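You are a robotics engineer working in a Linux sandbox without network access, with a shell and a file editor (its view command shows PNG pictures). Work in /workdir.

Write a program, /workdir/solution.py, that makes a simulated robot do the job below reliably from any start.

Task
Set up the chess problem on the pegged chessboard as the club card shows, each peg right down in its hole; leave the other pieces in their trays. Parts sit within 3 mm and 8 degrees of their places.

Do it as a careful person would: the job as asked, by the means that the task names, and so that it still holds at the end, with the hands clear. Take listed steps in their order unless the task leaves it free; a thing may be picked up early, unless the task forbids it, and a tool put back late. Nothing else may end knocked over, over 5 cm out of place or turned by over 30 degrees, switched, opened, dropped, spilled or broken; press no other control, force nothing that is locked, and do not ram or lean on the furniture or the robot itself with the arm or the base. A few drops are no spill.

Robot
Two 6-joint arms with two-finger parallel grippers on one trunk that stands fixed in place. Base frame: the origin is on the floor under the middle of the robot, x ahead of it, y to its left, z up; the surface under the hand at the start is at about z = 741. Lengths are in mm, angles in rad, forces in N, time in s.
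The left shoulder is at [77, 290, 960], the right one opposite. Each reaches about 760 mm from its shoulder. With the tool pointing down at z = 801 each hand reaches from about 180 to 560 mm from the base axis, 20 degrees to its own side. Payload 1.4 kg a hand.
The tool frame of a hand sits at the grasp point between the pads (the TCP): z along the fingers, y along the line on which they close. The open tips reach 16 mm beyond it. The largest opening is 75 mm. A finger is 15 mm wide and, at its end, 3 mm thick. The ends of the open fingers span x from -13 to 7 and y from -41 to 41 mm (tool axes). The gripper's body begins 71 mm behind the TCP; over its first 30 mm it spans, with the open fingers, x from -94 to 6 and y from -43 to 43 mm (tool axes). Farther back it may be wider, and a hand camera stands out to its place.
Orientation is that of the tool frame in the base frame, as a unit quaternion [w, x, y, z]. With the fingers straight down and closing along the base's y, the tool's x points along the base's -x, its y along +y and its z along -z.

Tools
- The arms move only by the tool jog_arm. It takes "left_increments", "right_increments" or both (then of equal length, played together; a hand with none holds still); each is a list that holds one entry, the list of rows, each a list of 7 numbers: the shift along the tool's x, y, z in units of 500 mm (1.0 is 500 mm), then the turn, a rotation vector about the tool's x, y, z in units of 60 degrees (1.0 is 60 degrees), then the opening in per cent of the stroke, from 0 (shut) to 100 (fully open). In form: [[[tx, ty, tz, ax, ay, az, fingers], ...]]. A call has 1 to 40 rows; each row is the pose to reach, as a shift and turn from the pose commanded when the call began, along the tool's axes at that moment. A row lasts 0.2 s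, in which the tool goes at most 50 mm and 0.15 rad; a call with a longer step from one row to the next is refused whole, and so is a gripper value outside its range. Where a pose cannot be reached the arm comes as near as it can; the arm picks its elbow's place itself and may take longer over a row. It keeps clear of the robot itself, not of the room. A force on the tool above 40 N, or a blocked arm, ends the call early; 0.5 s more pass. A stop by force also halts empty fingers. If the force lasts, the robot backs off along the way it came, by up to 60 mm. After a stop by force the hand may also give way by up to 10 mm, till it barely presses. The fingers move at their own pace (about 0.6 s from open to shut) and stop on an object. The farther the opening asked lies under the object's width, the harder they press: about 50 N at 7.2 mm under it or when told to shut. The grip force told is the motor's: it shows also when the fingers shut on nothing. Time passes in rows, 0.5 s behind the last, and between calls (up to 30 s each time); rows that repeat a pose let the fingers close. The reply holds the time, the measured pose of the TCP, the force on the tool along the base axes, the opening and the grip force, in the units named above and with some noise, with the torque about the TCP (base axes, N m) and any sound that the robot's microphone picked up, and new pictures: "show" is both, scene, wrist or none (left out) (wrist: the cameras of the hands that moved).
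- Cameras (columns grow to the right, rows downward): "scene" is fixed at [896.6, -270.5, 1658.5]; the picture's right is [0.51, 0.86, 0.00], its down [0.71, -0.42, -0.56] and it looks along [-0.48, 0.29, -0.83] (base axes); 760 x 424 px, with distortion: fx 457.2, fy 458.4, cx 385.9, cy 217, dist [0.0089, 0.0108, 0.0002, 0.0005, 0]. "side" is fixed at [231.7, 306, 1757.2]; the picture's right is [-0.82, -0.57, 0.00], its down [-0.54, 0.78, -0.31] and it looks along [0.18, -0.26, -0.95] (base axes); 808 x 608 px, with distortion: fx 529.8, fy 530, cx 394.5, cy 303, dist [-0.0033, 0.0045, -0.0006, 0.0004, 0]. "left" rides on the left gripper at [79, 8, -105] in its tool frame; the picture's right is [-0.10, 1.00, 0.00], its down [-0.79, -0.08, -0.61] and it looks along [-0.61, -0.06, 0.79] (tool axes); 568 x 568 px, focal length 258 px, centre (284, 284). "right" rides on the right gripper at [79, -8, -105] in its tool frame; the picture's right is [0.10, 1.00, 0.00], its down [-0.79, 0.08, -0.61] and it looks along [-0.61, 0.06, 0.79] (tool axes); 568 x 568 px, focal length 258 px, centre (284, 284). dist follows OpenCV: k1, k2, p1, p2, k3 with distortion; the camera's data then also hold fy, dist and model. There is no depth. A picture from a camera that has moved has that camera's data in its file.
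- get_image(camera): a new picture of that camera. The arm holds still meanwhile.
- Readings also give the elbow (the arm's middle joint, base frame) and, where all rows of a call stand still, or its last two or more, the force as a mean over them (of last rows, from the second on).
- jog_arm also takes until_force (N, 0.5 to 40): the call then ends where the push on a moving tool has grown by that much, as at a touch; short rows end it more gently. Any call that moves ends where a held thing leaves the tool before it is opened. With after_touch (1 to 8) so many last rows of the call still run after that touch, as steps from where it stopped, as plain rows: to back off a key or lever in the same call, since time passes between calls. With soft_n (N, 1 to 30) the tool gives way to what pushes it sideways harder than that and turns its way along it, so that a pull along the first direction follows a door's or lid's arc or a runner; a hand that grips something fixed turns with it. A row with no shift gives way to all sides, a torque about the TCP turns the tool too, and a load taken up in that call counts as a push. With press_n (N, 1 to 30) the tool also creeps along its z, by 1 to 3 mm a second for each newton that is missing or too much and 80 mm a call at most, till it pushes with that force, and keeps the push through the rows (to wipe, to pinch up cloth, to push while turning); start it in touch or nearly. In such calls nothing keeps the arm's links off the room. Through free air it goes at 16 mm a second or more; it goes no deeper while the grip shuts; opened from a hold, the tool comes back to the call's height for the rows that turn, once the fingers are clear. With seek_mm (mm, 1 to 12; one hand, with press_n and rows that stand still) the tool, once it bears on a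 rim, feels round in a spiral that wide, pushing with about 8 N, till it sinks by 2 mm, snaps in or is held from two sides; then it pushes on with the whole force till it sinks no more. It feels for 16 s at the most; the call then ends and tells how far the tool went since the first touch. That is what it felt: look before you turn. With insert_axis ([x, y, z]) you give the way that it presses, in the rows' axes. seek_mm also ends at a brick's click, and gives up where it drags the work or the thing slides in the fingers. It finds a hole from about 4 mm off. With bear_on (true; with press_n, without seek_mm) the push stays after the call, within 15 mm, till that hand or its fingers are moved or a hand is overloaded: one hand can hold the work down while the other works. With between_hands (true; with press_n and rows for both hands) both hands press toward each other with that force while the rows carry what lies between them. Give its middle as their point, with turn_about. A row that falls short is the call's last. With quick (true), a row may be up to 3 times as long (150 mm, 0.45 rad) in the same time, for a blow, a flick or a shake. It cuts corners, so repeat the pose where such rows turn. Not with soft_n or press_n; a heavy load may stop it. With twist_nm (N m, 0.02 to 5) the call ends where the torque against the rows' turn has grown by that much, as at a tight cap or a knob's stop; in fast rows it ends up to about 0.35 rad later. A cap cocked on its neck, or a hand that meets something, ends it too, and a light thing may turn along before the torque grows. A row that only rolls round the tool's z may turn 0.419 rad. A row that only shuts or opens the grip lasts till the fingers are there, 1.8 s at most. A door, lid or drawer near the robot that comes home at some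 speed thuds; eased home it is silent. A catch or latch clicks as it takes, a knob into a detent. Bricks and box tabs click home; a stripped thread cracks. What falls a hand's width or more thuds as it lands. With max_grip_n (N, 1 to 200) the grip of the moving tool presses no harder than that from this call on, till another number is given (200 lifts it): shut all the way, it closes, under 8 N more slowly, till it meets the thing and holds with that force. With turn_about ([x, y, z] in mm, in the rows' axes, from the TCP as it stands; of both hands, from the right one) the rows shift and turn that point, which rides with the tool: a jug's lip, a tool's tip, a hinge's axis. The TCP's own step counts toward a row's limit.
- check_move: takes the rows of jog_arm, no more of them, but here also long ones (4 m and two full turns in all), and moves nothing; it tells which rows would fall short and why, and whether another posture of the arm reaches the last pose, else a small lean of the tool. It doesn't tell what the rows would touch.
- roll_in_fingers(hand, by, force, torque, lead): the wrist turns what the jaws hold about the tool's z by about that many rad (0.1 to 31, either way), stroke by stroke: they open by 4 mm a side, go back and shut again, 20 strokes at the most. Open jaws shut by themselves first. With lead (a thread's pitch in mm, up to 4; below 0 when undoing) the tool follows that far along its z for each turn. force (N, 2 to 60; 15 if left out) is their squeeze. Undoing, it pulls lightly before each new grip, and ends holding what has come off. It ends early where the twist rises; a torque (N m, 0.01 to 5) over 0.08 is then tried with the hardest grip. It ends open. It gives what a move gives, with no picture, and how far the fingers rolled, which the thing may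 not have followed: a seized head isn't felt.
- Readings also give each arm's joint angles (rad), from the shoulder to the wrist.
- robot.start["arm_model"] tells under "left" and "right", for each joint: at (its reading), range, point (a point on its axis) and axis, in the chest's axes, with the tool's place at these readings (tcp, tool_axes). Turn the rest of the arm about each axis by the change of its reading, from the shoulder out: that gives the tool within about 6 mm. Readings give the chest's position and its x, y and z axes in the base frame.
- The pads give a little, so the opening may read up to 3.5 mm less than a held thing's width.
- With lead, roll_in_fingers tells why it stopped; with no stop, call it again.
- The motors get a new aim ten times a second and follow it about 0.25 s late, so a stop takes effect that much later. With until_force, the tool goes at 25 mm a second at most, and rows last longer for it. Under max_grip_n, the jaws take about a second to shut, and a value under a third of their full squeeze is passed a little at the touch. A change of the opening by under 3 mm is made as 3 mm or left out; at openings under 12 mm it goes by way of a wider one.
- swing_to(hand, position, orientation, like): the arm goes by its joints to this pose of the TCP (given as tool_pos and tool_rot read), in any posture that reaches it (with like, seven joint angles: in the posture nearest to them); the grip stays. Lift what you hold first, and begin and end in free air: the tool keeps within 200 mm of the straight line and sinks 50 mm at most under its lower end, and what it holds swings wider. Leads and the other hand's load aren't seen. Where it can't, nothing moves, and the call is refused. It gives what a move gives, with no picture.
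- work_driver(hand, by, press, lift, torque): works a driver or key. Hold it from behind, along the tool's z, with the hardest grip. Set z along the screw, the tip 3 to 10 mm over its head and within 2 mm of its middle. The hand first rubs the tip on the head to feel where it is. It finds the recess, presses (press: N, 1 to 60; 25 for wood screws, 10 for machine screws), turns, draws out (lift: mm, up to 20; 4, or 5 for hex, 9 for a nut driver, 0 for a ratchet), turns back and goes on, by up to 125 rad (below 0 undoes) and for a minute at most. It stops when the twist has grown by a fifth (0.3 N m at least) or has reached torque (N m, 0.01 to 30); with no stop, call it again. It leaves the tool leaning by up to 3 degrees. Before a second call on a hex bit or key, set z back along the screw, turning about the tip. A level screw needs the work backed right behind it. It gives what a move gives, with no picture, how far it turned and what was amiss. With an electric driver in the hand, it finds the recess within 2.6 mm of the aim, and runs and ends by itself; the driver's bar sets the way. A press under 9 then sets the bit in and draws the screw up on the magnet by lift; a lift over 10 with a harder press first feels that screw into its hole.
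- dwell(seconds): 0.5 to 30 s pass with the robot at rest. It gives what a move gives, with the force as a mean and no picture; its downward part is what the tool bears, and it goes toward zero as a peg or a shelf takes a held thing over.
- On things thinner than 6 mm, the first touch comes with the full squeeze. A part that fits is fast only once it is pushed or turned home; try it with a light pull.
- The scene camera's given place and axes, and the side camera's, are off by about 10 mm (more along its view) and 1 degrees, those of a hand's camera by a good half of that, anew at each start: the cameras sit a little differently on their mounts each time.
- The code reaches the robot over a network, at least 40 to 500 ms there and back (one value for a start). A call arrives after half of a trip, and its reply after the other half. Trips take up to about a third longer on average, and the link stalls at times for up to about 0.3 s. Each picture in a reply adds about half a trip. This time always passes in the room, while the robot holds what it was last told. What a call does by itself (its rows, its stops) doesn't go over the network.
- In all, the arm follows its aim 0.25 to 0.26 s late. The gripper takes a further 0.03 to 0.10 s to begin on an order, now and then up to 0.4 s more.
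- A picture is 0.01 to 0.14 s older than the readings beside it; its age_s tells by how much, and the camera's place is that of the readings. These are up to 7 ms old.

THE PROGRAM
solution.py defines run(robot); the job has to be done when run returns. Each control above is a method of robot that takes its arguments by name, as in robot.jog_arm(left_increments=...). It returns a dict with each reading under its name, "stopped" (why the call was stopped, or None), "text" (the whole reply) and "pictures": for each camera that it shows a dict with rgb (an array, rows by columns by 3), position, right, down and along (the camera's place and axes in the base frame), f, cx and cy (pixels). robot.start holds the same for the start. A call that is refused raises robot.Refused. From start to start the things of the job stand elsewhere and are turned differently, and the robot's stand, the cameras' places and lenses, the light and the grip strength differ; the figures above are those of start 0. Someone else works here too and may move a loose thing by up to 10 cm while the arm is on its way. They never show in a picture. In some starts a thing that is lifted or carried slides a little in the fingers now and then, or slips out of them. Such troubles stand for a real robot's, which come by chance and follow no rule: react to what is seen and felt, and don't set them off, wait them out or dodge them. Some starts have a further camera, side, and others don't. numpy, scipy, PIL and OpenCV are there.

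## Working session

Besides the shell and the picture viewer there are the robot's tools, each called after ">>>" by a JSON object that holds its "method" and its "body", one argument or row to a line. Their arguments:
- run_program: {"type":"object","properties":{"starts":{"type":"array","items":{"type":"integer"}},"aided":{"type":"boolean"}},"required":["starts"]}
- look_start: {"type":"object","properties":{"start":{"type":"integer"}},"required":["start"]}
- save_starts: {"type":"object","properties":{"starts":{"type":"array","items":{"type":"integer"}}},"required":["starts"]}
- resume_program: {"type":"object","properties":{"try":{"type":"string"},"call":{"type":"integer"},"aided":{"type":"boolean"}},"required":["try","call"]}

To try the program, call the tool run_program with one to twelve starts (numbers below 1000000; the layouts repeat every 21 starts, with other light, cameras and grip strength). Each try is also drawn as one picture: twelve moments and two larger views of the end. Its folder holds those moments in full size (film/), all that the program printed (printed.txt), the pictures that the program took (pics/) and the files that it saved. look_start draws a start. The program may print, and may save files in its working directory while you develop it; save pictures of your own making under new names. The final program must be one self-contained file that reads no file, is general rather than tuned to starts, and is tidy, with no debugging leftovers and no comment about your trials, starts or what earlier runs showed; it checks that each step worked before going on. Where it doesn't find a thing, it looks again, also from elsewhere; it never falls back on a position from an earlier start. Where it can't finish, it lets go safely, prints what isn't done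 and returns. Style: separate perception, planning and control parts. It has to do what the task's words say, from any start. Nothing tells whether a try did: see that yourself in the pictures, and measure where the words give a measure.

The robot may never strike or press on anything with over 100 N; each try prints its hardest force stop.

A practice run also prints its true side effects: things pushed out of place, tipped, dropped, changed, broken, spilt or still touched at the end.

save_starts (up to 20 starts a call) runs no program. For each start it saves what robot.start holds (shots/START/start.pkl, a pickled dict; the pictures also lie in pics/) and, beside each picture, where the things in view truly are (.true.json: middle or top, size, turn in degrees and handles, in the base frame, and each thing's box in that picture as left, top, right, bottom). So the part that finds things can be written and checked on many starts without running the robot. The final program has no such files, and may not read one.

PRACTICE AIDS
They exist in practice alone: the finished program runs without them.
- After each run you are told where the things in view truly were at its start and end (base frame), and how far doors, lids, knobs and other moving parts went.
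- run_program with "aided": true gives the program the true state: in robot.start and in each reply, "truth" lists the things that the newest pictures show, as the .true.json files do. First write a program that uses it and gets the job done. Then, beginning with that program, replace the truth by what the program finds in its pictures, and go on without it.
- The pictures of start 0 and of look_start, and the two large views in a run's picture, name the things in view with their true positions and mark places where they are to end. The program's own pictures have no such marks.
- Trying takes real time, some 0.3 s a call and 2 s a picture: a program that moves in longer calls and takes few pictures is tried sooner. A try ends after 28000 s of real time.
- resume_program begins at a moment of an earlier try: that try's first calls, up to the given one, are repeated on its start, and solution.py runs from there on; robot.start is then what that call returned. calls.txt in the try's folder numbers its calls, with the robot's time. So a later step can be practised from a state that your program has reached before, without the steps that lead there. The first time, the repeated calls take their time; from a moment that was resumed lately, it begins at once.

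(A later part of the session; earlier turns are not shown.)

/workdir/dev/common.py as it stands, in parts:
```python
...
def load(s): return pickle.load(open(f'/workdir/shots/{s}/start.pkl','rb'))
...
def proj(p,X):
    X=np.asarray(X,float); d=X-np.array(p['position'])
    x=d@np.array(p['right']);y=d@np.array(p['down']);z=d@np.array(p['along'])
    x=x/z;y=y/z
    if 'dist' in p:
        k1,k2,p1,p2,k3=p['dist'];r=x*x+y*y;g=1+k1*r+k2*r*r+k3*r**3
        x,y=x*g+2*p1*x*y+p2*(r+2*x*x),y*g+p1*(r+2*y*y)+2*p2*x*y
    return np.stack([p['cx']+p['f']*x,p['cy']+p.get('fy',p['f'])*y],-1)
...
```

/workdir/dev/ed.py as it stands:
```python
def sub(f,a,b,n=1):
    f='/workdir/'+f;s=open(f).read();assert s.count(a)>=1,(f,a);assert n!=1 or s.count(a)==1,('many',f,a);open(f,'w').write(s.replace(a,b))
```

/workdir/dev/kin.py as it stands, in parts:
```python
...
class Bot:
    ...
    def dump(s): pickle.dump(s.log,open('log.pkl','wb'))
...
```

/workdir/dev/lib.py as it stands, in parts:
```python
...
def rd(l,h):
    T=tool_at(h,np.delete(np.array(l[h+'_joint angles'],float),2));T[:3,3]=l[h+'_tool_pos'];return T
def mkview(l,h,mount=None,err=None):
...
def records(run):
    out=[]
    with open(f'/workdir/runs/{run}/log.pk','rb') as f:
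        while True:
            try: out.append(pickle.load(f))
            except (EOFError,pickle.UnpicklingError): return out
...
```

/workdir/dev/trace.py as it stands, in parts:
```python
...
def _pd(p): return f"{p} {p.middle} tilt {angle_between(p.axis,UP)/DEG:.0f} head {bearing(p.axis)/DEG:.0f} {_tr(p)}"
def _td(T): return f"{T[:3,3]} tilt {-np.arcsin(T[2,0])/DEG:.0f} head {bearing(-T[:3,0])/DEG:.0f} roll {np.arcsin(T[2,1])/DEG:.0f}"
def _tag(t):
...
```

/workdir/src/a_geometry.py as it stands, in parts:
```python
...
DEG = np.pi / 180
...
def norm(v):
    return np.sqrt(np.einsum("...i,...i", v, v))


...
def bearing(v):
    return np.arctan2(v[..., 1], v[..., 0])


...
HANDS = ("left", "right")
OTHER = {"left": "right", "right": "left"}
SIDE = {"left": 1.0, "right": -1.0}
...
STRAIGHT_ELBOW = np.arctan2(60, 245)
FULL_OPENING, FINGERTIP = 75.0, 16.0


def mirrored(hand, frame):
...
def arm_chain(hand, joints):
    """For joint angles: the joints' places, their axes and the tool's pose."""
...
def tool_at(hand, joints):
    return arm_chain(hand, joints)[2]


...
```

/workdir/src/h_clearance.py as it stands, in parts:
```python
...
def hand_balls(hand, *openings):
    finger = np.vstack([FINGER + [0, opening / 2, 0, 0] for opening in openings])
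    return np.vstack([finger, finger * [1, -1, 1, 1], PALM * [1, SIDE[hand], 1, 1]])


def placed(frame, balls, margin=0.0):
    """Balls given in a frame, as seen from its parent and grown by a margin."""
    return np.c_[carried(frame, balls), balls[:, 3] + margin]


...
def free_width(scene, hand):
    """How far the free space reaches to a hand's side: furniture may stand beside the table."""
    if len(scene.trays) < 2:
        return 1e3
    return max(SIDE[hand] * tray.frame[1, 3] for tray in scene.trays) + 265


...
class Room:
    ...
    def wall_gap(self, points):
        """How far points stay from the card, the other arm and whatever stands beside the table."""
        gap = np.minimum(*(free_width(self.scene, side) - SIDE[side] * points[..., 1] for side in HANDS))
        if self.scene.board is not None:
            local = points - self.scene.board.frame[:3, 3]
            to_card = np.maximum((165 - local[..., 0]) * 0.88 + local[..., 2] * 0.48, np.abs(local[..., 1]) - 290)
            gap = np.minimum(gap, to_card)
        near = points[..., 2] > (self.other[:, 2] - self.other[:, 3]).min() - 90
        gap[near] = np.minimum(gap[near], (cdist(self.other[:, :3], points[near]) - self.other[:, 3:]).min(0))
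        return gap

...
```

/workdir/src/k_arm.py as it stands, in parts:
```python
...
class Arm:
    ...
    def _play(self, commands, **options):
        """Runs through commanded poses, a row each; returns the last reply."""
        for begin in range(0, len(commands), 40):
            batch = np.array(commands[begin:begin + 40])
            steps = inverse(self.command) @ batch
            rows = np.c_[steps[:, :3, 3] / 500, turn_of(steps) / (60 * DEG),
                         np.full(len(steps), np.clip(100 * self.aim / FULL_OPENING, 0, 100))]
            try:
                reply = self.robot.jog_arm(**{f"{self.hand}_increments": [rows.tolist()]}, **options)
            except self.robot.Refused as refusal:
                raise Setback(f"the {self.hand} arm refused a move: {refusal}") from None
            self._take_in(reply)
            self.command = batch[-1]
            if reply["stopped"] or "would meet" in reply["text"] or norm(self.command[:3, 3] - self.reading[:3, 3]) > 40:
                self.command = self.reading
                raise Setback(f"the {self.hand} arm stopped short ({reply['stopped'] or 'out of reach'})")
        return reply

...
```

>>> {"method": "run_program", "body": {
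  "starts": [2,3,4,5,6,10,11,12],
  "aided": true
}}

```text
start 2: the program ran to its end; ended at 2397 s after 1466 calls; force stops 0; side effects: none; picture: runs/021_start2/film.png
truly, at the start (base frame, mm): pegged chessboard middle [521.0, 187.0, 761.0], turned -84.0 degrees; white pegged king middle [449.0, 652.0, 764.0], turned -178.0 degrees; white pegged pawn middle [388.0, 486.0, 774.0], turned 88.0 degrees; white pegged knight middle [502.0, 419.0, 768.0], turned -146.0 degrees; white pegged queen middle [599.0, 501.0, 764.0], turned 53.0 degrees; black pegged pawn middle [440.0, -62.0, 774.0], turned -83.0 degrees; black pegged rook middle [434.0, -13.0, 766.0], turned -126.0 degrees; black pegged king middle [542.0, -225.0, 763.0], turned -96.0 degrees; black pegged pawn middle [607.0, -73.0, 774.0], turned -28.0 degrees; white pegged rook middle [431.0, 571.0, 780.0], turned -85.0 degrees; black pegged queen middle [496.0, -126.0, 787.0], turned -85.0 degrees; white chessmen tray middle [502.0, 517.0, 758.0], turned -85.0 degrees; white pegged bishop middle [501.0, 577.0, 783.0], turned -85.0 degrees; black pegged knight middle [572.0, -179.0, 781.0], turned -85.0 degrees; black chessmen tray middle [561.0, -120.0, 758.0], turned -85.0 degrees; sandwich press plate middle [624.0, -639.0, 1003.0], turned to -0.0 degrees (shut 0.0, open 100.0)
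truly, at the end (base frame, mm): pegged chessboard middle [524.0, 185.0, 761.0], turned -84.0 degrees; white pegged king middle [299.0, 95.0, 758.0], turned -29.0 degrees; white pegged pawn middle [459.0, 103.0, 781.0], turned -33.0 degrees; white pegged knight middle [580.0, 86.0, 786.0], turned 122.0 degrees; white pegged queen middle [538.0, 202.0, 792.0], turned 8.0 degrees; black pegged pawn middle [607.0, 119.0, 781.0], turned 4.0 degrees; black pegged rook middle [631.0, 182.0, 785.0], turned 129.0 degrees; black pegged king middle [641.0, 93.0, 796.0], turned 91.0 degrees; black pegged pawn middle [610.0, 90.0, 781.0], turned 42.0 degrees; black pegged queen middle [496.0, -126.0, 787.0], turned -85.0 degrees; black chessmen tray middle [561.0, -120.0, 758.0], turned -85.0 degrees; black pegged knight middle [572.0, -179.0, 781.0], turned -85.0 degrees; white pegged rook middle [431.0, 571.0, 780.0], turned -85.0 degrees; white chessmen tray middle [502.0, 517.0, 758.0], turned -85.0 degrees; white pegged bishop middle [501.0, 578.0, 783.0], turned -85.0 degrees; white patch plug middle [770.0, -83.0, 760.0], turned 7.0 degrees
truly, parts that move: sandwich press plate turns from 0 (shut) to 100 (open) degrees: -0 at the start, -0 to -0 on the way, -0 at the end; sandwich press switch turns from -7 (shut) to 7 (open) degrees: -7 at the start, -7 to -7 on the way, -7 at the end
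Trying another way out, as the left arm stopped short (stopped in row 25 (left hand): the held thing left the tool; the commanded pose is now the measured one).
Looking again, as the peg of the black pawn doesn't go in.
Looking again, as the left arm stopped short (out of reach).
Trying another way out, as the left arm stopped short (out of reach).
Looking again, as the left arm stopped short (out of reach).
Looking again, as the white king isn't found.
Looking again, as the white king isn't found.
>=LIMIT:raise RuntimeError('too many setbacks')
                              ^^^^^^^^^^^^^^^^^^^^^^^^^^^^^^^^^^^^^^^
RuntimeError: too many setbacks

stock h8: S T H e8: H H h7: H g7: H miss miss miss miss miss miss miss ! ! ! T H h6: H d5: T ! T H g2: H miss miss miss miss miss ! ! H g1: T ! ! stock inspect g1: cpu 582

start 3: the program ran to its end; ended at 1344 s after 716 calls; force stops 0; side effects: none; picture: runs/021_start3/film.png
truly, at the start (base frame, mm): pegged chessboard middle [540.0, 72.0, 756.0], turned 9.0 degrees; white pegged king middle [462.0, 387.0, 786.0], turned -84.0 degrees; white pegged pawn middle [405.0, 427.0, 769.0], turned 51.0 degrees; white pegged knight middle [586.0, 301.0, 757.0], turned 84.0 degrees; white pegged queen middle [578.0, 348.0, 759.0], turned -174.0 degrees; black pegged pawn middle [461.0, -345.0, 769.0], turned 177.0 degrees; black pegged rook middle [508.0, -354.0, 759.0], turned 70.0 degrees; black pegged king middle [661.0, -283.0, 758.0], turned -52.0 degrees; black pegged pawn middle [633.0, -184.0, 769.0], turned -44.0 degrees; empty can middle [60.0, -659.0, 962.0], turned -174.0 degrees; sandwich press switch middle [538.0, -660.0, 933.0], turned to -7.0 degrees (shut -7.0, open 7.0); black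 pegged queen middle [526.0, -250.0, 782.0], turned -84.0 degrees; empty can middle [-24.0, -668.0, 962.0], turned -174.0 degrees; black pegged knight middle [602.0, -303.0, 776.0], turned -84.0 degrees; white pegged rook middle [456.0, 446.0, 775.0], turned -84.0 degrees; black chessmen tray middle [591.0, -244.0, 753.0], turned -84.0 degrees
truly, at the end (base frame, mm): pegged chessboard middle [540.0, 72.0, 756.0], turned 9.0 degrees; white pegged king middle [631.0, -20.0, 792.0], turned -130.0 degrees; white pegged pawn middle [627.0, 9.0, 777.0], turned -34.0 degrees; white pegged knight middle [637.0, 133.0, 781.0], turned 49.0 degrees; white pegged queen middle [523.0, 84.0, 787.0], turned 132.0 degrees; black pegged pawn middle [602.0, 157.0, 777.0], turned -114.0 degrees; black pegged rook middle [538.0, 178.0, 780.0], turned 48.0 degrees; black pegged king middle [628.0, 192.0, 792.0], turned 94.0 degrees; black pegged pawn middle [632.0, 163.0, 777.0], turned -59.0 degrees; white pegged rook middle [456.0, 446.0, 775.0], turned -84.0 degrees; black pegged queen middle [527.0, -251.0, 782.0], turned -84.0 degrees; white chessmen tray middle [527.0, 393.0, 753.0], turned -84.0 degrees; white pegged bishop middle [526.0, 453.0, 778.0], turned -84.0 degrees; black pegged knight middle [602.0, -303.0, 776.0], turned -84.0 degrees; black chessmen tray middle [591.0, -244.0, 753.0], turned -84.0 degrees; sandwich press switch middle [538.0, -660.0, 933.0], turned to -7.0 degrees (shut -7.0, open 7.0)
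truly, parts that move: sandwich press switch turns from -7 (shut) to 7 (open) degrees: -7 at the start, -7 to -7 on the way, -7 at the end
Looking again, as the fingers don't get down to the black pawn.
Looking again, as the fingers don't get down to the black rook.
Looking again, as there is no way to lay the white queen down.
The problem is set up.
stock h6: T H h7: H ! H H h8: T H g1: H g2: H g7: H H e8: T ! T H d5: T ! H inspect cpu 321

start 4: the program ran to its end; ended at 1265 s after 602 calls; force stops 0; side effects: none; picture: runs/021_start4/film.png
truly, at the start (base frame, mm): pegged chessboard middle [518.0, 131.0, 752.0], turned -167.0 degrees; white pegged king middle [397.0, 465.0, 755.0], turned -12.0 degrees; white pegged pawn middle [406.0, 383.0, 766.0], turned -54.0 degrees; white pegged knight middle [508.0, 355.0, 754.0], turned -85.0 degrees; white pegged queen middle [608.0, 388.0, 755.0], turned -66.0 degrees; black pegged pawn middle [435.0, -302.0, 766.0], turned -99.0 degrees; black pegged rook middle [473.0, -295.0, 758.0], turned 10.0 degrees; black pegged king middle [571.0, -181.0, 783.0], turned 140.0 degrees; black pegged pawn middle [640.0, -168.0, 766.0], turned -112.0 degrees; black pegged queen middle [501.0, -187.0, 778.0], turned -85.0 degrees; black chessmen tray middle [566.0, -181.0, 750.0], turned -85.0 degrees; black pegged knight middle [576.0, -240.0, 773.0], turned -85.0 degrees; white chessmen tray middle [510.0, 456.0, 750.0], turned -85.0 degrees; white pegged rook middle [440.0, 511.0, 771.0], turned -85.0 degrees; white pegged bishop middle [510.0, 517.0, 775.0], turned -85.0 degrees
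truly, at the end (base frame, mm): pegged chessboard middle [518.0, 131.0, 752.0], turned -167.0 degrees; white pegged king middle [422.0, 216.0, 788.0], turned 115.0 degrees; white pegged pawn middle [429.0, 187.0, 773.0], turned -81.0 degrees; white pegged knight middle [426.0, 63.0, 778.0], turned 41.0 degrees; white pegged queen middle [537.0, 119.0, 783.0], turned 99.0 degrees; black pegged pawn middle [433.0, 34.0, 773.0], turned 3.0 degrees; black pegged rook middle [528.0, 25.0, 776.0], turned 95.0 degrees; black pegged king middle [440.0, 4.0, 788.0], turned 173.0 degrees; black pegged pawn middle [462.0, 40.0, 773.0], turned -98.0 degrees; white pegged rook middle [440.0, 511.0, 771.0], turned -85.0 degrees; black pegged queen middle [501.0, -186.0, 778.0], turned -85.0 degrees; sandwich press switch middle [506.0, -597.0, 929.0], turned to -7.0 degrees (shut -7.0, open 7.0); white chessmen tray middle [510.0, 456.0, 750.0], turned -85.0 degrees; black pegged knight middle [576.0, -240.0, 773.0], turned -85.0 degrees; white pegged bishop middle [510.0, 517.0, 775.0], turned -85.0 degrees; black chessmen tray middle [566.0, -181.0, 750.0], turned -85.0 degrees
truly, parts that move: sandwich press switch turns from -7 (shut) to 7 (open) degrees: -7 at the start, -7 to -7 on the way, -7 at the end
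Looking again, as the right arm stopped short (out of reach).
Looking again, as the right arm stopped short (out of reach).
Looking again, as the right arm stopped short (out of reach).
The problem is set up.
stock d5: T H ! H ! H ! T H e8: H g7: H h8: H g2: H h7: H g1: H h6: T H inspect cpu 253

start 5: the program ran to its end; ended at 1277 s after 792 calls; force stops 1, the hardest at 40 N; side effects: none; picture: runs/021_start5/film.png
truly, at the start (base frame, mm): pegged chessboard middle [567.0, 154.0, 743.0], turned 173.0 degrees; white pegged king middle [456.0, 514.0, 748.0], turned 118.0 degrees; white pegged pawn middle [487.0, 460.0, 757.0], turned 69.0 degrees; white pegged knight middle [638.0, 532.0, 751.0], turned -112.0 degrees; white pegged queen middle [668.0, 445.0, 746.0], turned 170.0 degrees; black pegged pawn middle [442.0, -250.0, 757.0], turned 124.0 degrees; black pegged rook middle [468.0, -99.0, 746.0], turned 177.0 degrees; black pegged king middle [632.0, -170.0, 745.0], turned -38.0 degrees; black pegged pawn middle [562.0, -282.0, 757.0], turned 91.0 degrees; empty can middle [-8.0, -514.0, 950.0], turned 178.0 degrees; white pegged rook middle [531.0, 530.0, 762.0], turned -92.0 degrees; black pegged queen middle [508.0, -170.0, 769.0], turned -92.0 degrees; black pegged knight middle [576.0, -232.0, 764.0], turned -92.0 degrees; white pegged bishop middle [601.0, 527.0, 766.0], turned -92.0 degrees; white chessmen tray middle [594.0, 468.0, 741.0], turned -92.0 degrees; empty can middle [-93.0, -511.0, 950.0], turned 178.0 degrees
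truly, at the end (base frame, mm): pegged chessboard middle [567.0, 154.0, 743.0], turned 173.0 degrees; white pegged king middle [505.0, 266.0, 779.0], turned -91.0 degrees; white pegged pawn middle [501.0, 237.0, 764.0], turned -13.0 degrees; white pegged knight middle [457.0, 121.0, 769.0], turned 147.0 degrees; white pegged queen middle [579.0, 137.0, 774.0], turned 104.0 degrees; black pegged pawn middle [483.0, 88.0, 764.0], turned 154.0 degrees; black pegged rook middle [539.0, 51.0, 767.0], turned 51.0 degrees; black pegged king middle [632.0, -170.0, 745.0], turned -38.0 degrees; black pegged pawn middle [320.0, 116.0, 741.0], turned -111.0 degrees; white pegged rook middle [530.0, 522.0, 762.0], turned -92.0 degrees; black pegged queen middle [508.0, -170.0, 769.0], turned -92.0 degrees; white chessmen tray middle [593.0, 459.0, 741.0], turned -92.0 degrees; black chessmen tray middle [573.0, -172.0, 741.0], turned -92.0 degrees; white pegged bishop middle [600.0, 519.0, 766.0], turned -92.0 degrees; black pegged knight middle [576.0, -232.0, 764.0], turned -92.0 degrees
truly, parts that move: sandwich press switch turns from -7 (shut) to 7 (open) degrees: -7 at the start, -7 to -7 on the way, -7 at the end
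Looking again, as there is no way to lay the white queen down.
Looking again, as there is no way to lay the black rook down.
Looking again, as the peg of the black pawn doesn't go in.
Looking again, as the right arm stopped short (out of reach).
Looking again, as the right arm stopped short (out of reach).
Looking again, as the right arm stopped short (out of reach).
Looking again, as the left arm stopped short (stopped in row 1 (left hand): the force on the tool passed its limit at 40 N (the readings are from after the stop); the commanded pose is now the measured one).
Looking again, as the right arm stopped short (out of reach).
>=LIMIT:raise RuntimeError('too many setbacks')
                              ^^^^^^^^^^^^^^^^^^^^^^^^^^^^^^^^^^^^^^^
RuntimeError: too many setbacks

stock d5: T ! H e8: T ! H g1: H g2: H g7: H h6: H h7: H miss miss miss miss miss miss miss ! H ! H ! H ! T ! H ! cpu 327

start 6: the program ran to its end; ended at 971 s after 412 calls; force stops 0; side effects: none; picture: runs/021_start6/film.png
truly, at the start (base frame, mm): pegged chessboard middle [539.0, 88.0, 748.0], turned -90.0 degrees; white pegged king middle [510.0, 412.0, 779.0], turned -94.0 degrees; white pegged pawn middle [475.0, 499.0, 762.0], turned 62.0 degrees; white pegged knight middle [533.0, 306.0, 750.0], turned 95.0 degrees; white pegged queen middle [667.0, 303.0, 751.0], turned 121.0 degrees; black pegged pawn middle [410.0, -125.0, 762.0], turned 178.0 degrees; black pegged rook middle [437.0, -339.0, 751.0], turned 74.0 degrees; black pegged king middle [613.0, -230.0, 751.0], turned -3.0 degrees; black pegged pawn middle [525.0, -349.0, 762.0], turned -43.0 degrees; black pegged queen middle [465.0, -226.0, 774.0], turned -94.0 degrees; black chessmen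 tray middle [530.0, -231.0, 746.0], turned -94.0 degrees; black pegged knight middle [530.0, -291.0, 769.0], turned -94.0 degrees; white pegged rook middle [515.0, 472.0, 767.0], turned -94.0 degrees; white chessmen tray middle [575.0, 407.0, 746.0], turned -94.0 degrees; white pegged bishop middle [585.0, 467.0, 771.0], turned -94.0 degrees
truly, at the end (base frame, mm): pegged chessboard middle [539.0, 88.0, 748.0], turned -90.0 degrees; white pegged king middle [510.0, 412.0, 779.0], turned -94.0 degrees; white pegged pawn middle [475.0, 499.0, 762.0], turned 62.0 degrees; white pegged knight middle [311.0, 155.0, 745.0], turned -91.0 degrees; white pegged queen middle [667.0, 303.0, 751.0], turned 121.0 degrees; black pegged pawn middle [615.0, -17.0, 769.0], turned 95.0 degrees; black pegged rook middle [644.0, 74.0, 772.0], turned -173.0 degrees; black pegged king middle [644.0, -16.0, 784.0], turned 88.0 degrees; black pegged pawn middle [614.0, 14.0, 769.0], turned -7.0 degrees; white pegged rook middle [515.0, 472.0, 767.0], turned -94.0 degrees; white chessmen tray middle [575.0, 407.0, 746.0], turned -94.0 degrees; white pegged bishop middle [585.0, 467.0, 771.0], turned -94.0 degrees; black pegged queen middle [466.0, -224.0, 774.0], turned -95.0 degrees; black chessmen tray middle [531.0, -229.0, 746.0], turned -95.0 degrees
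truly, parts that move: sandwich press switch turns from -7 (shut) to 7 (open) degrees: -7 at the start, -7 to -7 on the way, -7 at the end
Looking again, as the right arm stopped short (out of reach).
Looking again, as the right arm stopped short (out of reach).
Looking again, as the right arm stopped short (out of reach).
Looking again, as the right arm stopped short (out of reach).
Looking again, as the right arm stopped short (out of reach).
Looking again, as the right arm stopped short (out of reach).
Looking again, as the right arm stopped short (out of reach).
Looking again, as the right arm stopped short (out of reach).
>=LIMIT:raise RuntimeError('too many setbacks')
                              ^^^^^^^^^^^^^^^^^^^^^^^^^^^^^^^^^^^^^^^
RuntimeError: too many setbacks

stock e8: T H h8: H g7: H h7: H h6: T H ! H ! H ! H ! H ! T H ! H ! H ! cpu 251

start 10: the program ran to its end; ended at 1141 s after 645 calls; force stops 0; side effects: none; picture: runs/021_start10/film.png
truly, at the start (base frame, mm): pegged chessboard middle [565.0, 89.0, 742.0], turned -84.0 degrees; white pegged king middle [482.0, 389.0, 772.0], turned -85.0 degrees; white pegged pawn middle [436.0, 440.0, 755.0], turned 148.0 degrees; white pegged knight middle [615.0, 326.0, 743.0], turned 39.0 degrees; white pegged queen middle [557.0, 335.0, 768.0], turned -85.0 degrees; black pegged pawn middle [509.0, -136.0, 755.0], turned 110.0 degrees; black pegged rook middle [487.0, -195.0, 745.0], turned 12.0 degrees; black pegged king middle [653.0, -241.0, 744.0], turned 1.0 degrees; black pegged pawn middle [642.0, -351.0, 755.0], turned -28.0 degrees; empty can middle [72.0, -654.0, 948.0], turned -175.0 degrees; sandwich press switch middle [549.0, -659.0, 919.0], turned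 to -7.0 degrees (shut -7.0, open 7.0); black pegged queen middle [541.0, -249.0, 768.0], turned -85.0 degrees; black pegged knight middle [617.0, -302.0, 762.0], turned -85.0 degrees; black chessmen tray middle [606.0, -243.0, 739.0], turned -85.0 degrees; white pegged rook middle [476.0, 448.0, 761.0], turned -85.0 degrees; cookery book middle [241.0, -704.0, 598.0], turned -175.0 degrees
truly, at the end (base frame, mm): pegged chessboard middle [565.0, 89.0, 742.0], turned -84.0 degrees; white pegged king middle [468.0, 4.0, 777.0], turned -127.0 degrees; white pegged pawn middle [498.0, 7.0, 762.0], turned 87.0 degrees; white pegged knight middle [620.0, -11.0, 767.0], turned 117.0 degrees; white pegged queen middle [578.0, 106.0, 773.0], turned -101.0 degrees; black pegged pawn middle [651.0, -7.0, 762.0], turned 112.0 degrees; black pegged rook middle [671.0, 85.0, 766.0], turned 111.0 degrees; black pegged king middle [680.0, -5.0, 777.0], turned 106.0 degrees; black pegged pawn middle [647.0, 22.0, 762.0], turned -63.0 degrees; white pegged rook middle [476.0, 448.0, 761.0], turned -85.0 degrees; black pegged queen middle [541.0, -249.0, 768.0], turned -85.0 degrees; white chessmen tray middle [547.0, 395.0, 739.0], turned -85.0 degrees; white pegged bishop middle [546.0, 455.0, 764.0], turned -85.0 degrees; black pegged knight middle [617.0, -302.0, 762.0], turned -85.0 degrees; black chessmen tray middle [606.0, -243.0, 739.0], turned -85.0 degrees; empty can middle [72.0, -654.0, 948.0], turned -175.0 degrees
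truly, parts that move: sandwich press switch turns from -7 (shut) to 7 (open) degrees: -7 at the start, -7 to -7 on the way, -7 at the end
The problem is set up.
stock h8: T H e8: T H h7: H g7: H h6: H T H d5: H g2: H g1: H inspect cpu 286

start 11: the program ran to its end; ended at 1141 s after 685 calls; force stops 0; side effects: none; picture: runs/021_start11/film.png
truly, at the start (base frame, mm): pegged chessboard middle [541.0, 151.0, 753.0], turned -94.0 degrees; white pegged king middle [396.0, 526.0, 759.0], turned -60.0 degrees; white pegged pawn middle [402.0, 480.0, 767.0], turned 80.0 degrees; white pegged knight middle [638.0, 421.0, 755.0], turned 157.0 degrees; white pegged queen middle [538.0, 410.0, 779.0], turned -87.0 degrees; black pegged pawn middle [436.0, -98.0, 767.0], turned -127.0 degrees; black pegged rook middle [490.0, -281.0, 756.0], turned -160.0 degrees; black pegged king middle [551.0, -32.0, 757.0], turned -114.0 degrees; black pegged pawn middle [557.0, -282.0, 767.0], turned 158.0 degrees; sandwich press switch middle [499.0, -584.0, 930.0], turned to -7.0 degrees (shut -7.0, open 7.0); empty can middle [22.0, -564.0, 960.0], turned -177.0 degrees; white pegged rook middle [461.0, 525.0, 772.0], turned -87.0 degrees; empty can middle [-63.0, -569.0, 960.0], turned -177.0 degrees; black pegged queen middle [504.0, -174.0, 779.0], turned -87.0 degrees; white pegged bishop middle [531.0, 529.0, 776.0], turned -87.0 degrees; white chessmen tray middle [530.0, 469.0, 751.0], turned -87.0 degrees
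truly, at the end (base frame, mm): pegged chessboard middle [541.0, 151.0, 753.0], turned -94.0 degrees; white pegged king middle [431.0, 84.0, 789.0], turned 45.0 degrees; white pegged pawn middle [460.0, 82.0, 774.0], turned 13.0 degrees; white pegged knight middle [579.0, 43.0, 779.0], turned 118.0 degrees; white pegged queen middle [557.0, 165.0, 784.0], turned -113.0 degrees; black pegged pawn middle [611.0, 72.0, 774.0], turned -103.0 degrees; black pegged rook middle [644.0, 130.0, 777.0], turned -9.0 degrees; black pegged king middle [639.0, 40.0, 789.0], turned -12.0 degrees; black pegged pawn middle [608.0, 42.0, 774.0], turned 157.0 degrees; white pegged rook middle [463.0, 526.0, 772.0], turned -87.0 degrees; black pegged queen middle [504.0, -174.0, 779.0], turned -87.0 degrees; sandwich press switch middle [499.0, -584.0, 930.0], turned to -7.0 degrees (shut -7.0, open 7.0); white chessmen tray middle [532.0, 470.0, 751.0], turned -87.0 degrees; black pegged knight middle [577.0, -230.0, 774.0], turned -87.0 degrees; white pegged bishop middle [533.0, 530.0, 776.0], turned -87.0 degrees; empty can middle [22.0, -564.0, 960.0], turned -177.0 degrees
truly, parts that move: sandwich press switch turns from -7 (shut) to 7 (open) degrees: -7 at the start, -7 to -7 on the way, -7 at the end
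Looking again, as there is no way to lay the white knight down.
The problem is set up.
stock e8: T H h8: T H g7: H h7: H miss h6: T ! H miss d5: H g2: H g1: H miss inspect cpu 314

start 12: the program ran to its end; ended at 1518 s after 740 calls; force stops 0; side effects: none; picture: runs/021_start12/film.png
truly, at the start (base frame, mm): pegged chessboard middle [561.0, 154.0, 760.0], turned -79.0 degrees; white pegged king middle [441.0, 609.0, 763.0], turned -165.0 degrees; white pegged pawn middle [407.0, 480.0, 762.0], turned 96.0 degrees; white pegged knight middle [612.0, 417.0, 762.0], turned -133.0 degrees; white pegged queen middle [605.0, 507.0, 763.0], turned 101.0 degrees; black pegged pawn middle [488.0, -65.0, 774.0], turned -5.0 degrees; black pegged rook middle [554.0, -284.0, 766.0], turned 176.0 degrees; black pegged king middle [701.0, -191.0, 762.0], turned 148.0 degrees; black pegged pawn middle [586.0, -335.0, 757.0], turned 28.0 degrees; white pegged rook middle [464.0, 532.0, 779.0], turned -83.0 degrees; sandwich press switch middle [566.0, -572.0, 937.0], turned to -7.0 degrees (shut -7.0, open 7.0); empty can middle [4.0, -590.0, 967.0], turned -173.0 degrees; white pegged bishop middle [534.0, 541.0, 783.0], turned -83.0 degrees; white chessmen tray middle [536.0, 481.0, 758.0], turned -83.0 degrees; black pegged queen middle [547.0, -163.0, 786.0], turned -83.0 degrees; cookery book middle [259.0, -625.0, 616.0], turned -173.0 degrees
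truly, at the end (base frame, mm): pegged chessboard middle [561.0, 154.0, 760.0], turned -79.0 degrees; white pegged king middle [473.0, 61.0, 796.0], turned 31.0 degrees; white pegged pawn middle [502.0, 66.0, 781.0], turned -98.0 degrees; white pegged knight middle [625.0, 60.0, 786.0], turned 129.0 degrees; white pegged queen middle [573.0, 172.0, 791.0], turned -4.0 degrees; black pegged pawn middle [655.0, 65.0, 781.0], turned 27.0 degrees; black pegged rook middle [667.0, 160.0, 784.0], turned -149.0 degrees; black pegged king middle [684.0, 72.0, 796.0], turned 57.0 degrees; black pegged pawn middle [649.0, 95.0, 781.0], turned -29.0 degrees; white pegged rook middle [464.0, 532.0, 779.0], turned -83.0 degrees; white chessmen tray middle [536.0, 481.0, 758.0], turned -83.0 degrees; empty can middle [89.0, -580.0, 967.0], turned -173.0 degrees; black pegged queen middle [547.0, -163.0, 786.0], turned -83.0 degrees; white pegged bishop middle [534.0, 541.0, 783.0], turned -83.0 degrees; sandwich press switch middle [566.0, -572.0, 937.0], turned to -7.0 degrees (shut -7.0, open 7.0); black pegged knight middle [624.0, -214.0, 781.0], turned -83.0 degrees
truly, parts that move: sandwich press switch turns from -7 (shut) to 7 (open) degrees: -7 at the start, -7 to -7 on the way, -7 at the end
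Looking again, as the fingers don't get down to the black king.
The problem is set up.
stock h8: T ! T H e8: T H h7: H g7: T H h6: T H d5: T H g2: T H g1: T H inspect cpu 335
```

```bash
cd /workdir/dev && export OMP_NUM_THREADS=1 OPENBLAS_NUM_THREADS=1 && cat > q21.py <<'E'
"q21.py runs: stopped-short replies"
from lib import *
import re
for run in sys.argv[1:]:
    ns=[int(l[1:l.index(']')]) for l in open(f'../runs/{run}/notes.txt') if 'SETBACK' in l and 'short' in l]
    for r in records(run):
        if r['kind']=='call' and r['call'] in ns:
            rp=r['reply'];h='left' if 'left_increments' in r['kw'] else 'right';T=rd(rp,h)
            t=[l for l in rp['text'].splitlines() if 'row' in l or 'meet' in l]
            print(run,r['call'],h,len(r['kw'][h+'_increments'][0]),T[:3,3].round(),f'tilt {-np.arcsin(T[2,0])/DEG:.0f} head {bearing(-T[:3,0])/DEG:.0f}',np.delete(rp[h+'_joint angles'],2),'other',np.round(rp[OTHER[h]+'_tool_pos']),' '.join(t)[:260])
E
python q21.py 021_start2 021_start4 021_start5 021_start6
```

```text
021_start2 656 left 26 [340. 182. 792.] tilt -41 head -88 [ 0.92  0.72  2.18  0.36  2.5  -0.81] other [ 273. -289.  948.] stopped in row 25 (left hand): the held thing left the tool; the commanded pose is now the measured one
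021_start2 829 left 25 [593. 498. 808.] tilt 39 head -23 [-0.43  0.95  1.21  0.43  1.14 -0.68] other [ 276. -289.  949.] 
021_start2 1098 left 4 [476.  77. 786.] tilt 10 head -32 [ 0.49  0.95  1.19  0.83  1.53 -0.08] other [254.  28. 884.] 
021_start2 1101 left 10 [329.  55. 792.] tilt 9 head -59 [ 0.78  0.57  1.86  0.55  1.59 -0.26] other [ 275. -289.  950.] 
021_start4 90 right 25 [293.  18. 819.] tilt -27 head 144 [ 1.23  0.73  1.64  0.86  2.03 -1.28] other [300. 332. 938.] right hand out of reach, approached as far as the arm can: row 22 (row 22: the arm would meet the robot's body; short by 8.0 mm and 0.035 rad)
021_start4 98 right 23 [287.  32. 813.] tilt -27 head 133 [ 1.23  0.9   1.37  1.08  2.01 -1.04] other [299. 331. 940.] right hand out of reach, approached as far as the arm can: row 21 (row 21: the arm would meet the robot's body; short by 11.0 mm and 0.035 rad)
021_start4 106 right 29 [292.  25. 817.] tilt -28 head 160 [ 1.25  0.63  1.85  0.62  2.05 -1.56] other [300. 332. 940.] right hand out of reach, approached as far as the arm can: row 26 (row 26: the arm would meet the robot's body; short by 12.0 mm and 0.07 rad)
021_start5 730 right 4 [302. 126. 777.] tilt -33 head 170 [ 1.32  1.04  1.31  0.77  2.15 -1.66] other [271. 351. 932.] right hand out of reach, approached as far as the arm can: row 2 (row 2: the arm would meet the robot's body; short by 4.0 mm and 0.0 rad)
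021_start5 742 right 3 [303. 128. 777.] tilt -34 head 170 [ 1.32  1.05  1.29  0.77  2.16 -1.65] other [270. 352. 933.] right hand out of reach, approached as far as the arm can: row 2 (row 2: the arm would meet the robot's body; short by 5.0 mm and 0.0 rad)
021_start5 754 right 3 [303. 127. 774.] tilt -34 head 170 [ 1.32  1.04  1.31  0.75  2.16 -1.66] other [271. 353. 930.] right hand out of reach, approached as far as the arm can: row 2 (row 2: the arm would meet the robot's body; short by 4.0 mm and 0.0 rad)
021_start5 774 left 3 [313. 110. 751.] tilt 13 head -29 [0.64 0.5  2.2  0.21 1.59 0.13] other [ 304. -350.  934.] stopped in row 1 (left hand): the force on the tool passed its limit at 40 N (the readings are from after the stop); the commanded pose is now the measured one
021_start5 791 right 7 [299. 129. 761.] tilt -29 head 151 [ 1.31  1.09  1.23  0.76  2.11 -1.39] other [270. 350. 933.] right hand out of reach, approached as far as the arm can: row 6 (row 6: the arm would meet the robot's body; short by 6.0 mm and 0.0 rad)
021_start6 332 right 24 [294.  34. 822.] tilt -34 head 146 [ 1.28  0.77  1.64  0.8   2.17 -1.28] other [272. 359. 937.] right hand out of reach, approached as far as the arm can: row 22 (row 22: the arm would meet the robot's body; short by 22.0 mm and 0.087 rad)
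021_start6 340 right 23 [291.  44. 817.] tilt -33 head 135 [ 1.28  0.91  1.4   1.01  2.14 -1.07] other [271. 358. 937.] right hand out of reach, approached as far as the arm can: row 20 (row 20: the arm would meet the robot's body; short by 5.0 mm and 0.017 rad)
021_start6 348 right 29 [301.  34. 824.] tilt -35 head 160 [ 1.27  0.64  1.88  0.51  2.19 -1.6 ] other [272. 356. 934.] right hand out of reach, approached as far as the arm can: row 26 (row 26: the arm would meet the robot's body; short by 13.0 mm and 0.052 rad)
021_start6 356 right 23 [291.  42. 816.] tilt -34 head 133 [ 1.28  0.91  1.4   1.02  2.15 -1.03] other [272. 360. 933.] right hand out of reach, approached as far as the arm can: row 20 (row 20: the arm would meet the robot's body; short by 8.0 mm and 0.035 rad)
021_start6 364 right 29 [301.  32. 824.] tilt -36 head 160 [ 1.27  0.65  1.87  0.53  2.19 -1.59] other [272. 357. 936.] right hand out of reach, approached as far as the arm can: row 26 (row 26: the arm would meet the robot's body; short by 14.0 mm and 0.052 rad)
021_start6 395 right 30 [300. 159. 833.] tilt -36 head 167 [ 1.35  0.93  1.31  0.71  2.2  -1.69] other [271. 359. 935.] right hand out of reach, approached as far as the arm can: row 26 (row 26: the arm would meet the robot's body; short by 4.0 mm and 0.017 rad)
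021_start6 403 right 30 [304. 163. 832.] tilt -37 head 167 [ 1.35  0.95  1.29  0.71  2.21 -1.69] other [271. 358. 935.] right hand out of reach, approached as far as the arm can: row 26 (row 26: the arm would meet the robot's body; short by 3.0 mm and 0.017 rad)
021_start6 411 right 30 [294. 169. 833.] tilt -34 head 171 [ 1.35  0.94  1.27  0.74  2.15 -1.73] other [270. 361. 937.] right hand out of reach, approached as far as the arm can: row 27 (row 27: the arm would meet the robot's body; short by 21.0 mm and 0.07 rad)
```

```bash
cd /workdir/dev && export OMP_NUM_THREADS=1 OPENBLAS_NUM_THREADS=1 && cat > q22.py <<'E'
from lib import *
ok=[];bad=[]
for d in sorted(glob.glob('../runs/01[6-9]_*')+glob.glob('../runs/02*')):
    run=d.split('/')[-1]
    if not os.path.exists(d+'/log.pk'):continue
    for r in records(run):
        if r['kind']=='call' and r['name']=='jog_arm':
            rp=r['reply'];h='left' if 'left_increments' in r['kw'] else 'right';q=np.delete(rp[h+'_joint angles'],2)
            (bad if "robot's body" in rp['text'] else ok).append((h,q))
pickle.dump((ok,bad),open('/tmp/body.pk','wb'))
for h,q in bad:
    P,_,T=arm_chain(h,q);b=placed(T,hand_balls(h,35));k=np.argmin(b[:,0]-b[:,3])
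    print(h[0],q[0],*P[2:5].round().astype(int),b[k].round())
print(len(ok));Q=np.array([q for h,q in ok]);print(np.sort(Q[:,0])[-20:])
m=[]
for h,q in ok:
    if q[0]>.9:
        P,_,T=arm_chain(h,q);b=placed(T,hand_balls(h,35));k=np.argmin(b[:,0]-b[:,3]);m.append((b[k,0]-b[k,3],h[0],q[0],*P[2:5].round().astype(int),b[k].round()))
m.sort(key=lambda a:a[0])
for a in m[:40:4]:print(*a[1:])
E
python q22.py
```

```text
l 0.347 [  64  298 1224] [ 224  241 1037] [261 227 975] [182. 244. 860.  19.]
l 0.347 [  64  298 1224] [ 224  241 1037] [262 227 975] [183. 244. 861.  19.]
l 0.347 [  65  298 1224] [ 224  241 1037] [262 227 975] [182. 244. 860.  19.]
r 1.225 [ 127 -115 1156] [ 199   86 1022] [197  79 948] [195.  80. 951.  38.]
r 1.234 [ 135  -86 1124] [ 210  128 1012] [205 113 940] [177.  77. 852.  18.]
r 1.246 [ 116 -134 1174] [ 179   54 1018] [180  57 944] [179.  57. 947.  38.]
r 1.318 [ 122  -60 1094] [176 150 966] [177 152 892] [175. 152. 895.  38.]
r 1.319 [ 122  -59 1092] [176 151 964] [177 154 890] [175. 154. 893.  38.]
r 1.318 [ 122  -60 1093] [176 149 962] [177 152 888] [175. 152. 891.  38.]
r 1.312 [ 125  -54 1081] [181 158 957] [182 162 883] [180. 162. 886.  38.]
r 1.279 [ 119 -105 1150] [ 179   95 1008] [177  90 934] [175.  91. 938.  38.]
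r 1.279 [ 126  -82 1123] [ 189  131 1003] [186 119 931] [184. 120. 934.  38.]
r 1.272 [ 112 -130 1172] [ 169   52 1007] [171  60 933] [169.  60. 936.  38.]
r 1.279 [ 126  -81 1121] [ 190  132 1001] [186 119 928] [184. 120. 931.  38.]
r 1.272 [ 113 -129 1170] [ 169   54 1006] [171  61 932] [169.  61. 935.  38.]
r 1.349 [ 111  -74 1117] [ 161  150 1012] [165 163 939] [162. 163. 942.  38.]
r 1.346 [ 112  -71 1114] [ 164  153 1010] [167 167 937] [165. 167. 940.  38.]
r 1.353 [ 110  -72 1115] [ 161  154 1017] [164 168 944] [162. 168. 947.  38.]
7904
[1.31 1.31 1.31 1.31 1.31 1.31 1.31 1.32 1.32 1.32 1.32 1.32 1.32 1.32 1.32 1.32 1.32 1.34 1.35 1.35]
r 1.187 [  64 -291 1224] [ 157  -60 1189] [ 163  -46 1117] [  61.  -68. 1022.   19.]
r 1.127 [  91 -234 1219] [ 196  -13 1157] [ 200   -5 1084] [  89.  -54. 1013.   19.]
r 0.942 [  40 -327 1218] [ 187 -126 1180] [ 199 -108 1109] [ 107. -160. 1017.   19.]
r 1.005 [  52 -313 1222] [ 185 -103 1184] [ 198  -83 1113] [ 143.  -29. 1050.   18.]
r 1.276 [ 108 -141 1180] [ 167   53 1029] [169  60 955] [167.  61. 958.  38.]
r 1.319 [ 120  -66 1103] [176 150 984] [176 152 910] [174. 152. 913.  38.]
r 1.319 [ 120  -67 1105] [176 151 991] [177 154 917] [175. 155. 920.  38.]
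r 1.318 [ 120  -68 1107] [177 152 999] [178 156 925] [176. 156. 928.  38.]
r 1.314 [ 124  -58 1088] [180 155 965] [180 158 891] [179. 159. 894.  38.]
r 1.312 [ 124  -58 1088] [181 156 967] [182 160 894] [180. 160. 897.  38.]
```

View /workdir/start0/pics/000_scene.png

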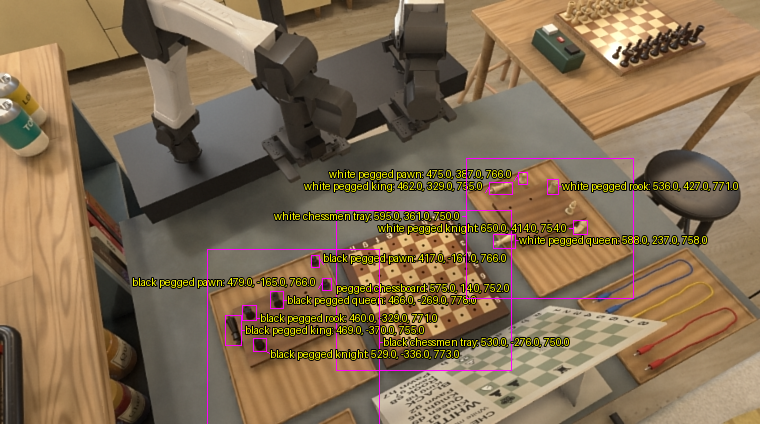

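```bash
cd /workdir/dev && export OMP_NUM_THREADS=1 OPENBLAS_NUM_THREADS=1 && python - <<'E'
from lib import *
from common import proj
from scipy.optimize import least_squares
p=load(0)['pictures']['scene']
for z in (880,895,910):
  print(z,[least_squares(lambda X:proj(p,[*X,z])-u,[100,0]).x.round() for u in ((143,205),(467,68),(180,152))])
print([ (z,least_squares(lambda X:proj(p,[*X,z])-(150,222),[100,0]).x.round()) for z in (820,840,860)])
ok,bad=pickle.load(open('/tmp/body.pk','rb'))
def g(h,q,X=140,Z=895):
    T=tool_at(h,q);b=placed(T,hand_balls(h,35));d=np.hypot(np.maximum(b[:,0]-X,0),np.maximum(b[:,2]-Z,0))-b[:,3];k=d.argmin();return d[k],hand_balls(h,35)[k]
for h,q in bad[3:]:print(g(h,q))
print(np.sort([g(h,q)[0] for h,q in ok if q[0]>.5])[:40])
E
```

```text
880 [array([ 155., -420.]), array([143., 428.]), array([  48., -310.])]
895 [array([ 169., -417.]), array([158., 414.]), array([  64., -309.])]
910 [array([ 184., -414.]), array([172., 401.]), array([  81., -309.])]
[(820, array([ 152., -430.])), (840, array([ 170., -426.])), (860, array([ 188., -423.]))]
(np.float64(17.905330250776075), array([-78.,  48., -86.,  18.]))
(np.float64(18.589447034302708), array([-78.,  48., -86.,  18.]))
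(np.float64(14.738146138395336), array([-78.,  48., -86.,  18.]))
(np.float64(-3.3176870903926385), array([ -44.,   -0., -170.,   38.]))
(np.float64(-3.30820999219398), array([ -44.,   -0., -170.,   38.]))
(np.float64(-3.349785403087708), array([ -44.,   -0., -170.,   38.]))
(np.float64(2.4044964292799023), array([ -44.,   -0., -170.,   38.]))
(np.float64(13.614302405574307), array([-78.,  48., -86.,  18.]))
(np.float64(14.75673534833976), array([-78.,  48., -86.,  18.]))
(np.float64(11.127368149824825), array([ -44.,   -0., -140.,   38.]))
(np.float64(14.56821418937173), array([-78.,  48., -86.,  18.]))
(np.float64(11.000157122983033), array([ -44.,   -0., -140.,   38.]))
(np.float64(8.634517004063618), array([ -44.,   -0., -140.,   38.]))
(np.float64(10.129390588747313), array([ -44.,   -0., -140.,   38.]))
(np.float64(9.404939487695792), array([ -44.,   -0., -140.,   38.]))
[-19.    -3.35  -3.32  -3.31  -0.42   0.51   0.81   1.5    1.54   1.93   2.21   2.22   3.03   4.02   5.11   7.02   8.3   10.84  13.51  14.27  14.3   14.57  15.01  16.14  16.93  17.48  18.58  18.84
  19.11  20.5   21.9   21.96  22.14  22.39  22.47  22.55  22.56  22.96  23.15  23.29]
```

```bash
cd /workdir/dev && export OMP_NUM_THREADS=1 OPENBLAS_NUM_THREADS=1 && python - <<'E'
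from ed import sub
sub('src/h_clearance.py','''        """How far points stay from the card, the other arm and whatever stands beside the table."""
        gap = np.minimum(*(free_width(self.scene, side) - SIDE[side] * points[..., 1] for side in HANDS))
''','''        """How far points stay from the robot's trunk, the furniture, the card and the other arm."""
        gap = norm(np.maximum(points[..., ::2] - TRUNK_EDGE, 0)) - 20
        for side in HANDS:
            gap = np.minimum(gap, free_width(self.scene, side) - SIDE[side] * points[..., 1])
''')
sub('src/a_geometry.py','''FULL_OPENING, FINGERTIP = 75.0, 16.0
''','''FULL_OPENING, FINGERTIP = 75.0, 16.0
TRUNK_EDGE = np.array([160.0, 890.0])  # x and z of the upper front edge of the bar that carries the arms.
''')
E
grep -n "PLAN\|ENTER\|SETBACK" ../runs/021_start2/notes.txt | sed 's/  */ /g; s/\[ /[/g; s/ \]/]/g; s/| truth//' | cut -c1-200 | sed -n '7,60p' | awk '{sub(/^[0-9]*:/,"");print}'
```

```text
[296] PLAN H black pawn [459.6 -83.5 764.9] tilt 0 head -138  d[0.9 0.8 -0.1] tilt 0 @296 risk 1.1 left s 33 open 30 [457.1 -80.9 782.2] tilt 24 head -48 roll 0 skew -0 pad [-1.7 -0. 5.] to [616.2
[360] ENTER FAILED
[386] ENTER FAILED
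[436] ENTER FAILED
[499] ENTER FAILED
[554] ENTER FAILED
[611] ENTER FAILED
[649] ENTER FAILED
[652] SETBACK the peg of the black pawn doesn't go in
[653] SETBACK there is no free way for the right arm
[656] SETBACK the left arm stopped short (stopped in row 25 (left hand): the held thing left the tool; the commanded pose is now the measured one)
[669] PLAN T black pawn [331.6 165.4 749.4] tilt 99 head 50  d[0.5 0.5 0.4] tilt 100 @669 risk 3.9 left s 33 open 30 [339.7 175.2 759.3] tilt 1 head 50 roll 0 skew -0 pad [-0.3 0. 12.] to [299.9 2
[699] PLAN H black pawn [302.8 208.4 749.3] tilt 99 head -97  d[0.8 1.1 0.3] tilt 100 @699 risk 2.1 left s 33 open 30 [300.8 191.1 758.8] tilt -35 head -97 roll -0 skew 0 pad [-3.2 -0. 12.] to [61
[779] PLAN H white knight [505.9 399.1 759.] tilt 71 head 128  d[-0.8 -0.5 -0.] tilt 71 @779 risk 2.5 left s 35 open 37 [498.3 406.4 774.5] tilt -11 head 125 roll -7 skew -0 pad [-1.9 -0. 12.] to 
[826] PLAN T white queen [599.8 484.5 754.7] tilt 92 head -35  d[-0.8 -0.5 -0.3] tilt 92 @826 risk 4.0 left s 53.5 open 41 [614. 472.7 764.9] tilt 36 head -21 roll 1 skew -15 pad [2.3 -0. 12.] to 
[829] SETBACK the left arm stopped short (out of reach)
[834] PLAN T white queen [599.4 484.5 754.7] tilt 92 head -35  d[-1.1 -0.5 -0.3] tilt 92 @834 risk 4.0 left s 30.08253967598615 open 75 [596.9 480.9 764.6] tilt 32 head 55 roll -0 skew -88 pad [1.
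[858] PLAN H white queen [299.1 205.3 750.6] tilt 93 head -91  d[0.1 1.1 0.6] tilt 92 @858 risk 1.6 left s 53.5 open 34 [298.5 178.4 759.7] tilt -33 head -91 roll -0 skew -0 pad [-2.6 0. 10.5] to 
[916] PLAN H white pawn [390.7 463.8 765.1] tilt 1 head -100  d[0.5 0.5 0.1] tilt 0 @916 risk 1.0 left s 33 open 30 [387.9 462.5 782.8] tilt 16 head 24 roll 0 skew -0 pad [-1.7 0. 5.] to [467.5 84
[951] ENTER FAILED
[974] ENTER FAILED
[1012] ENTER FAILED
[1037] ENTER FAILED
[1068] ENTER FAILED
[1098] SETBACK the left arm stopped short (out of reach)
[1101] SETBACK the left arm stopped short (out of reach)
[1117] PLAN H white pawn [305.3 200. 749.6] tilt 99 head -59  d[1. 0.7 0.6] tilt 100 @1117 risk 2.3 left s 33 open 37 [313.4 185.6 759.4] tilt -31 head -75 roll -2 skew 15 pad [-3.2 0. 12.] to [46
[1184] PLAN T white king [446.2 630.8 754.9] tilt 110 head 83  d[1. 0.3 -0.1] tilt 110 @1184 risk 3.7 left s 41 open 31 [446.5 633.3 761.] tilt 18 head 83 roll 0 skew -0 pad [-0.8 0. 9.] to [318.1
[1303] SETBACK the white king isn't found
[1395] SETBACK the white king isn't found
```

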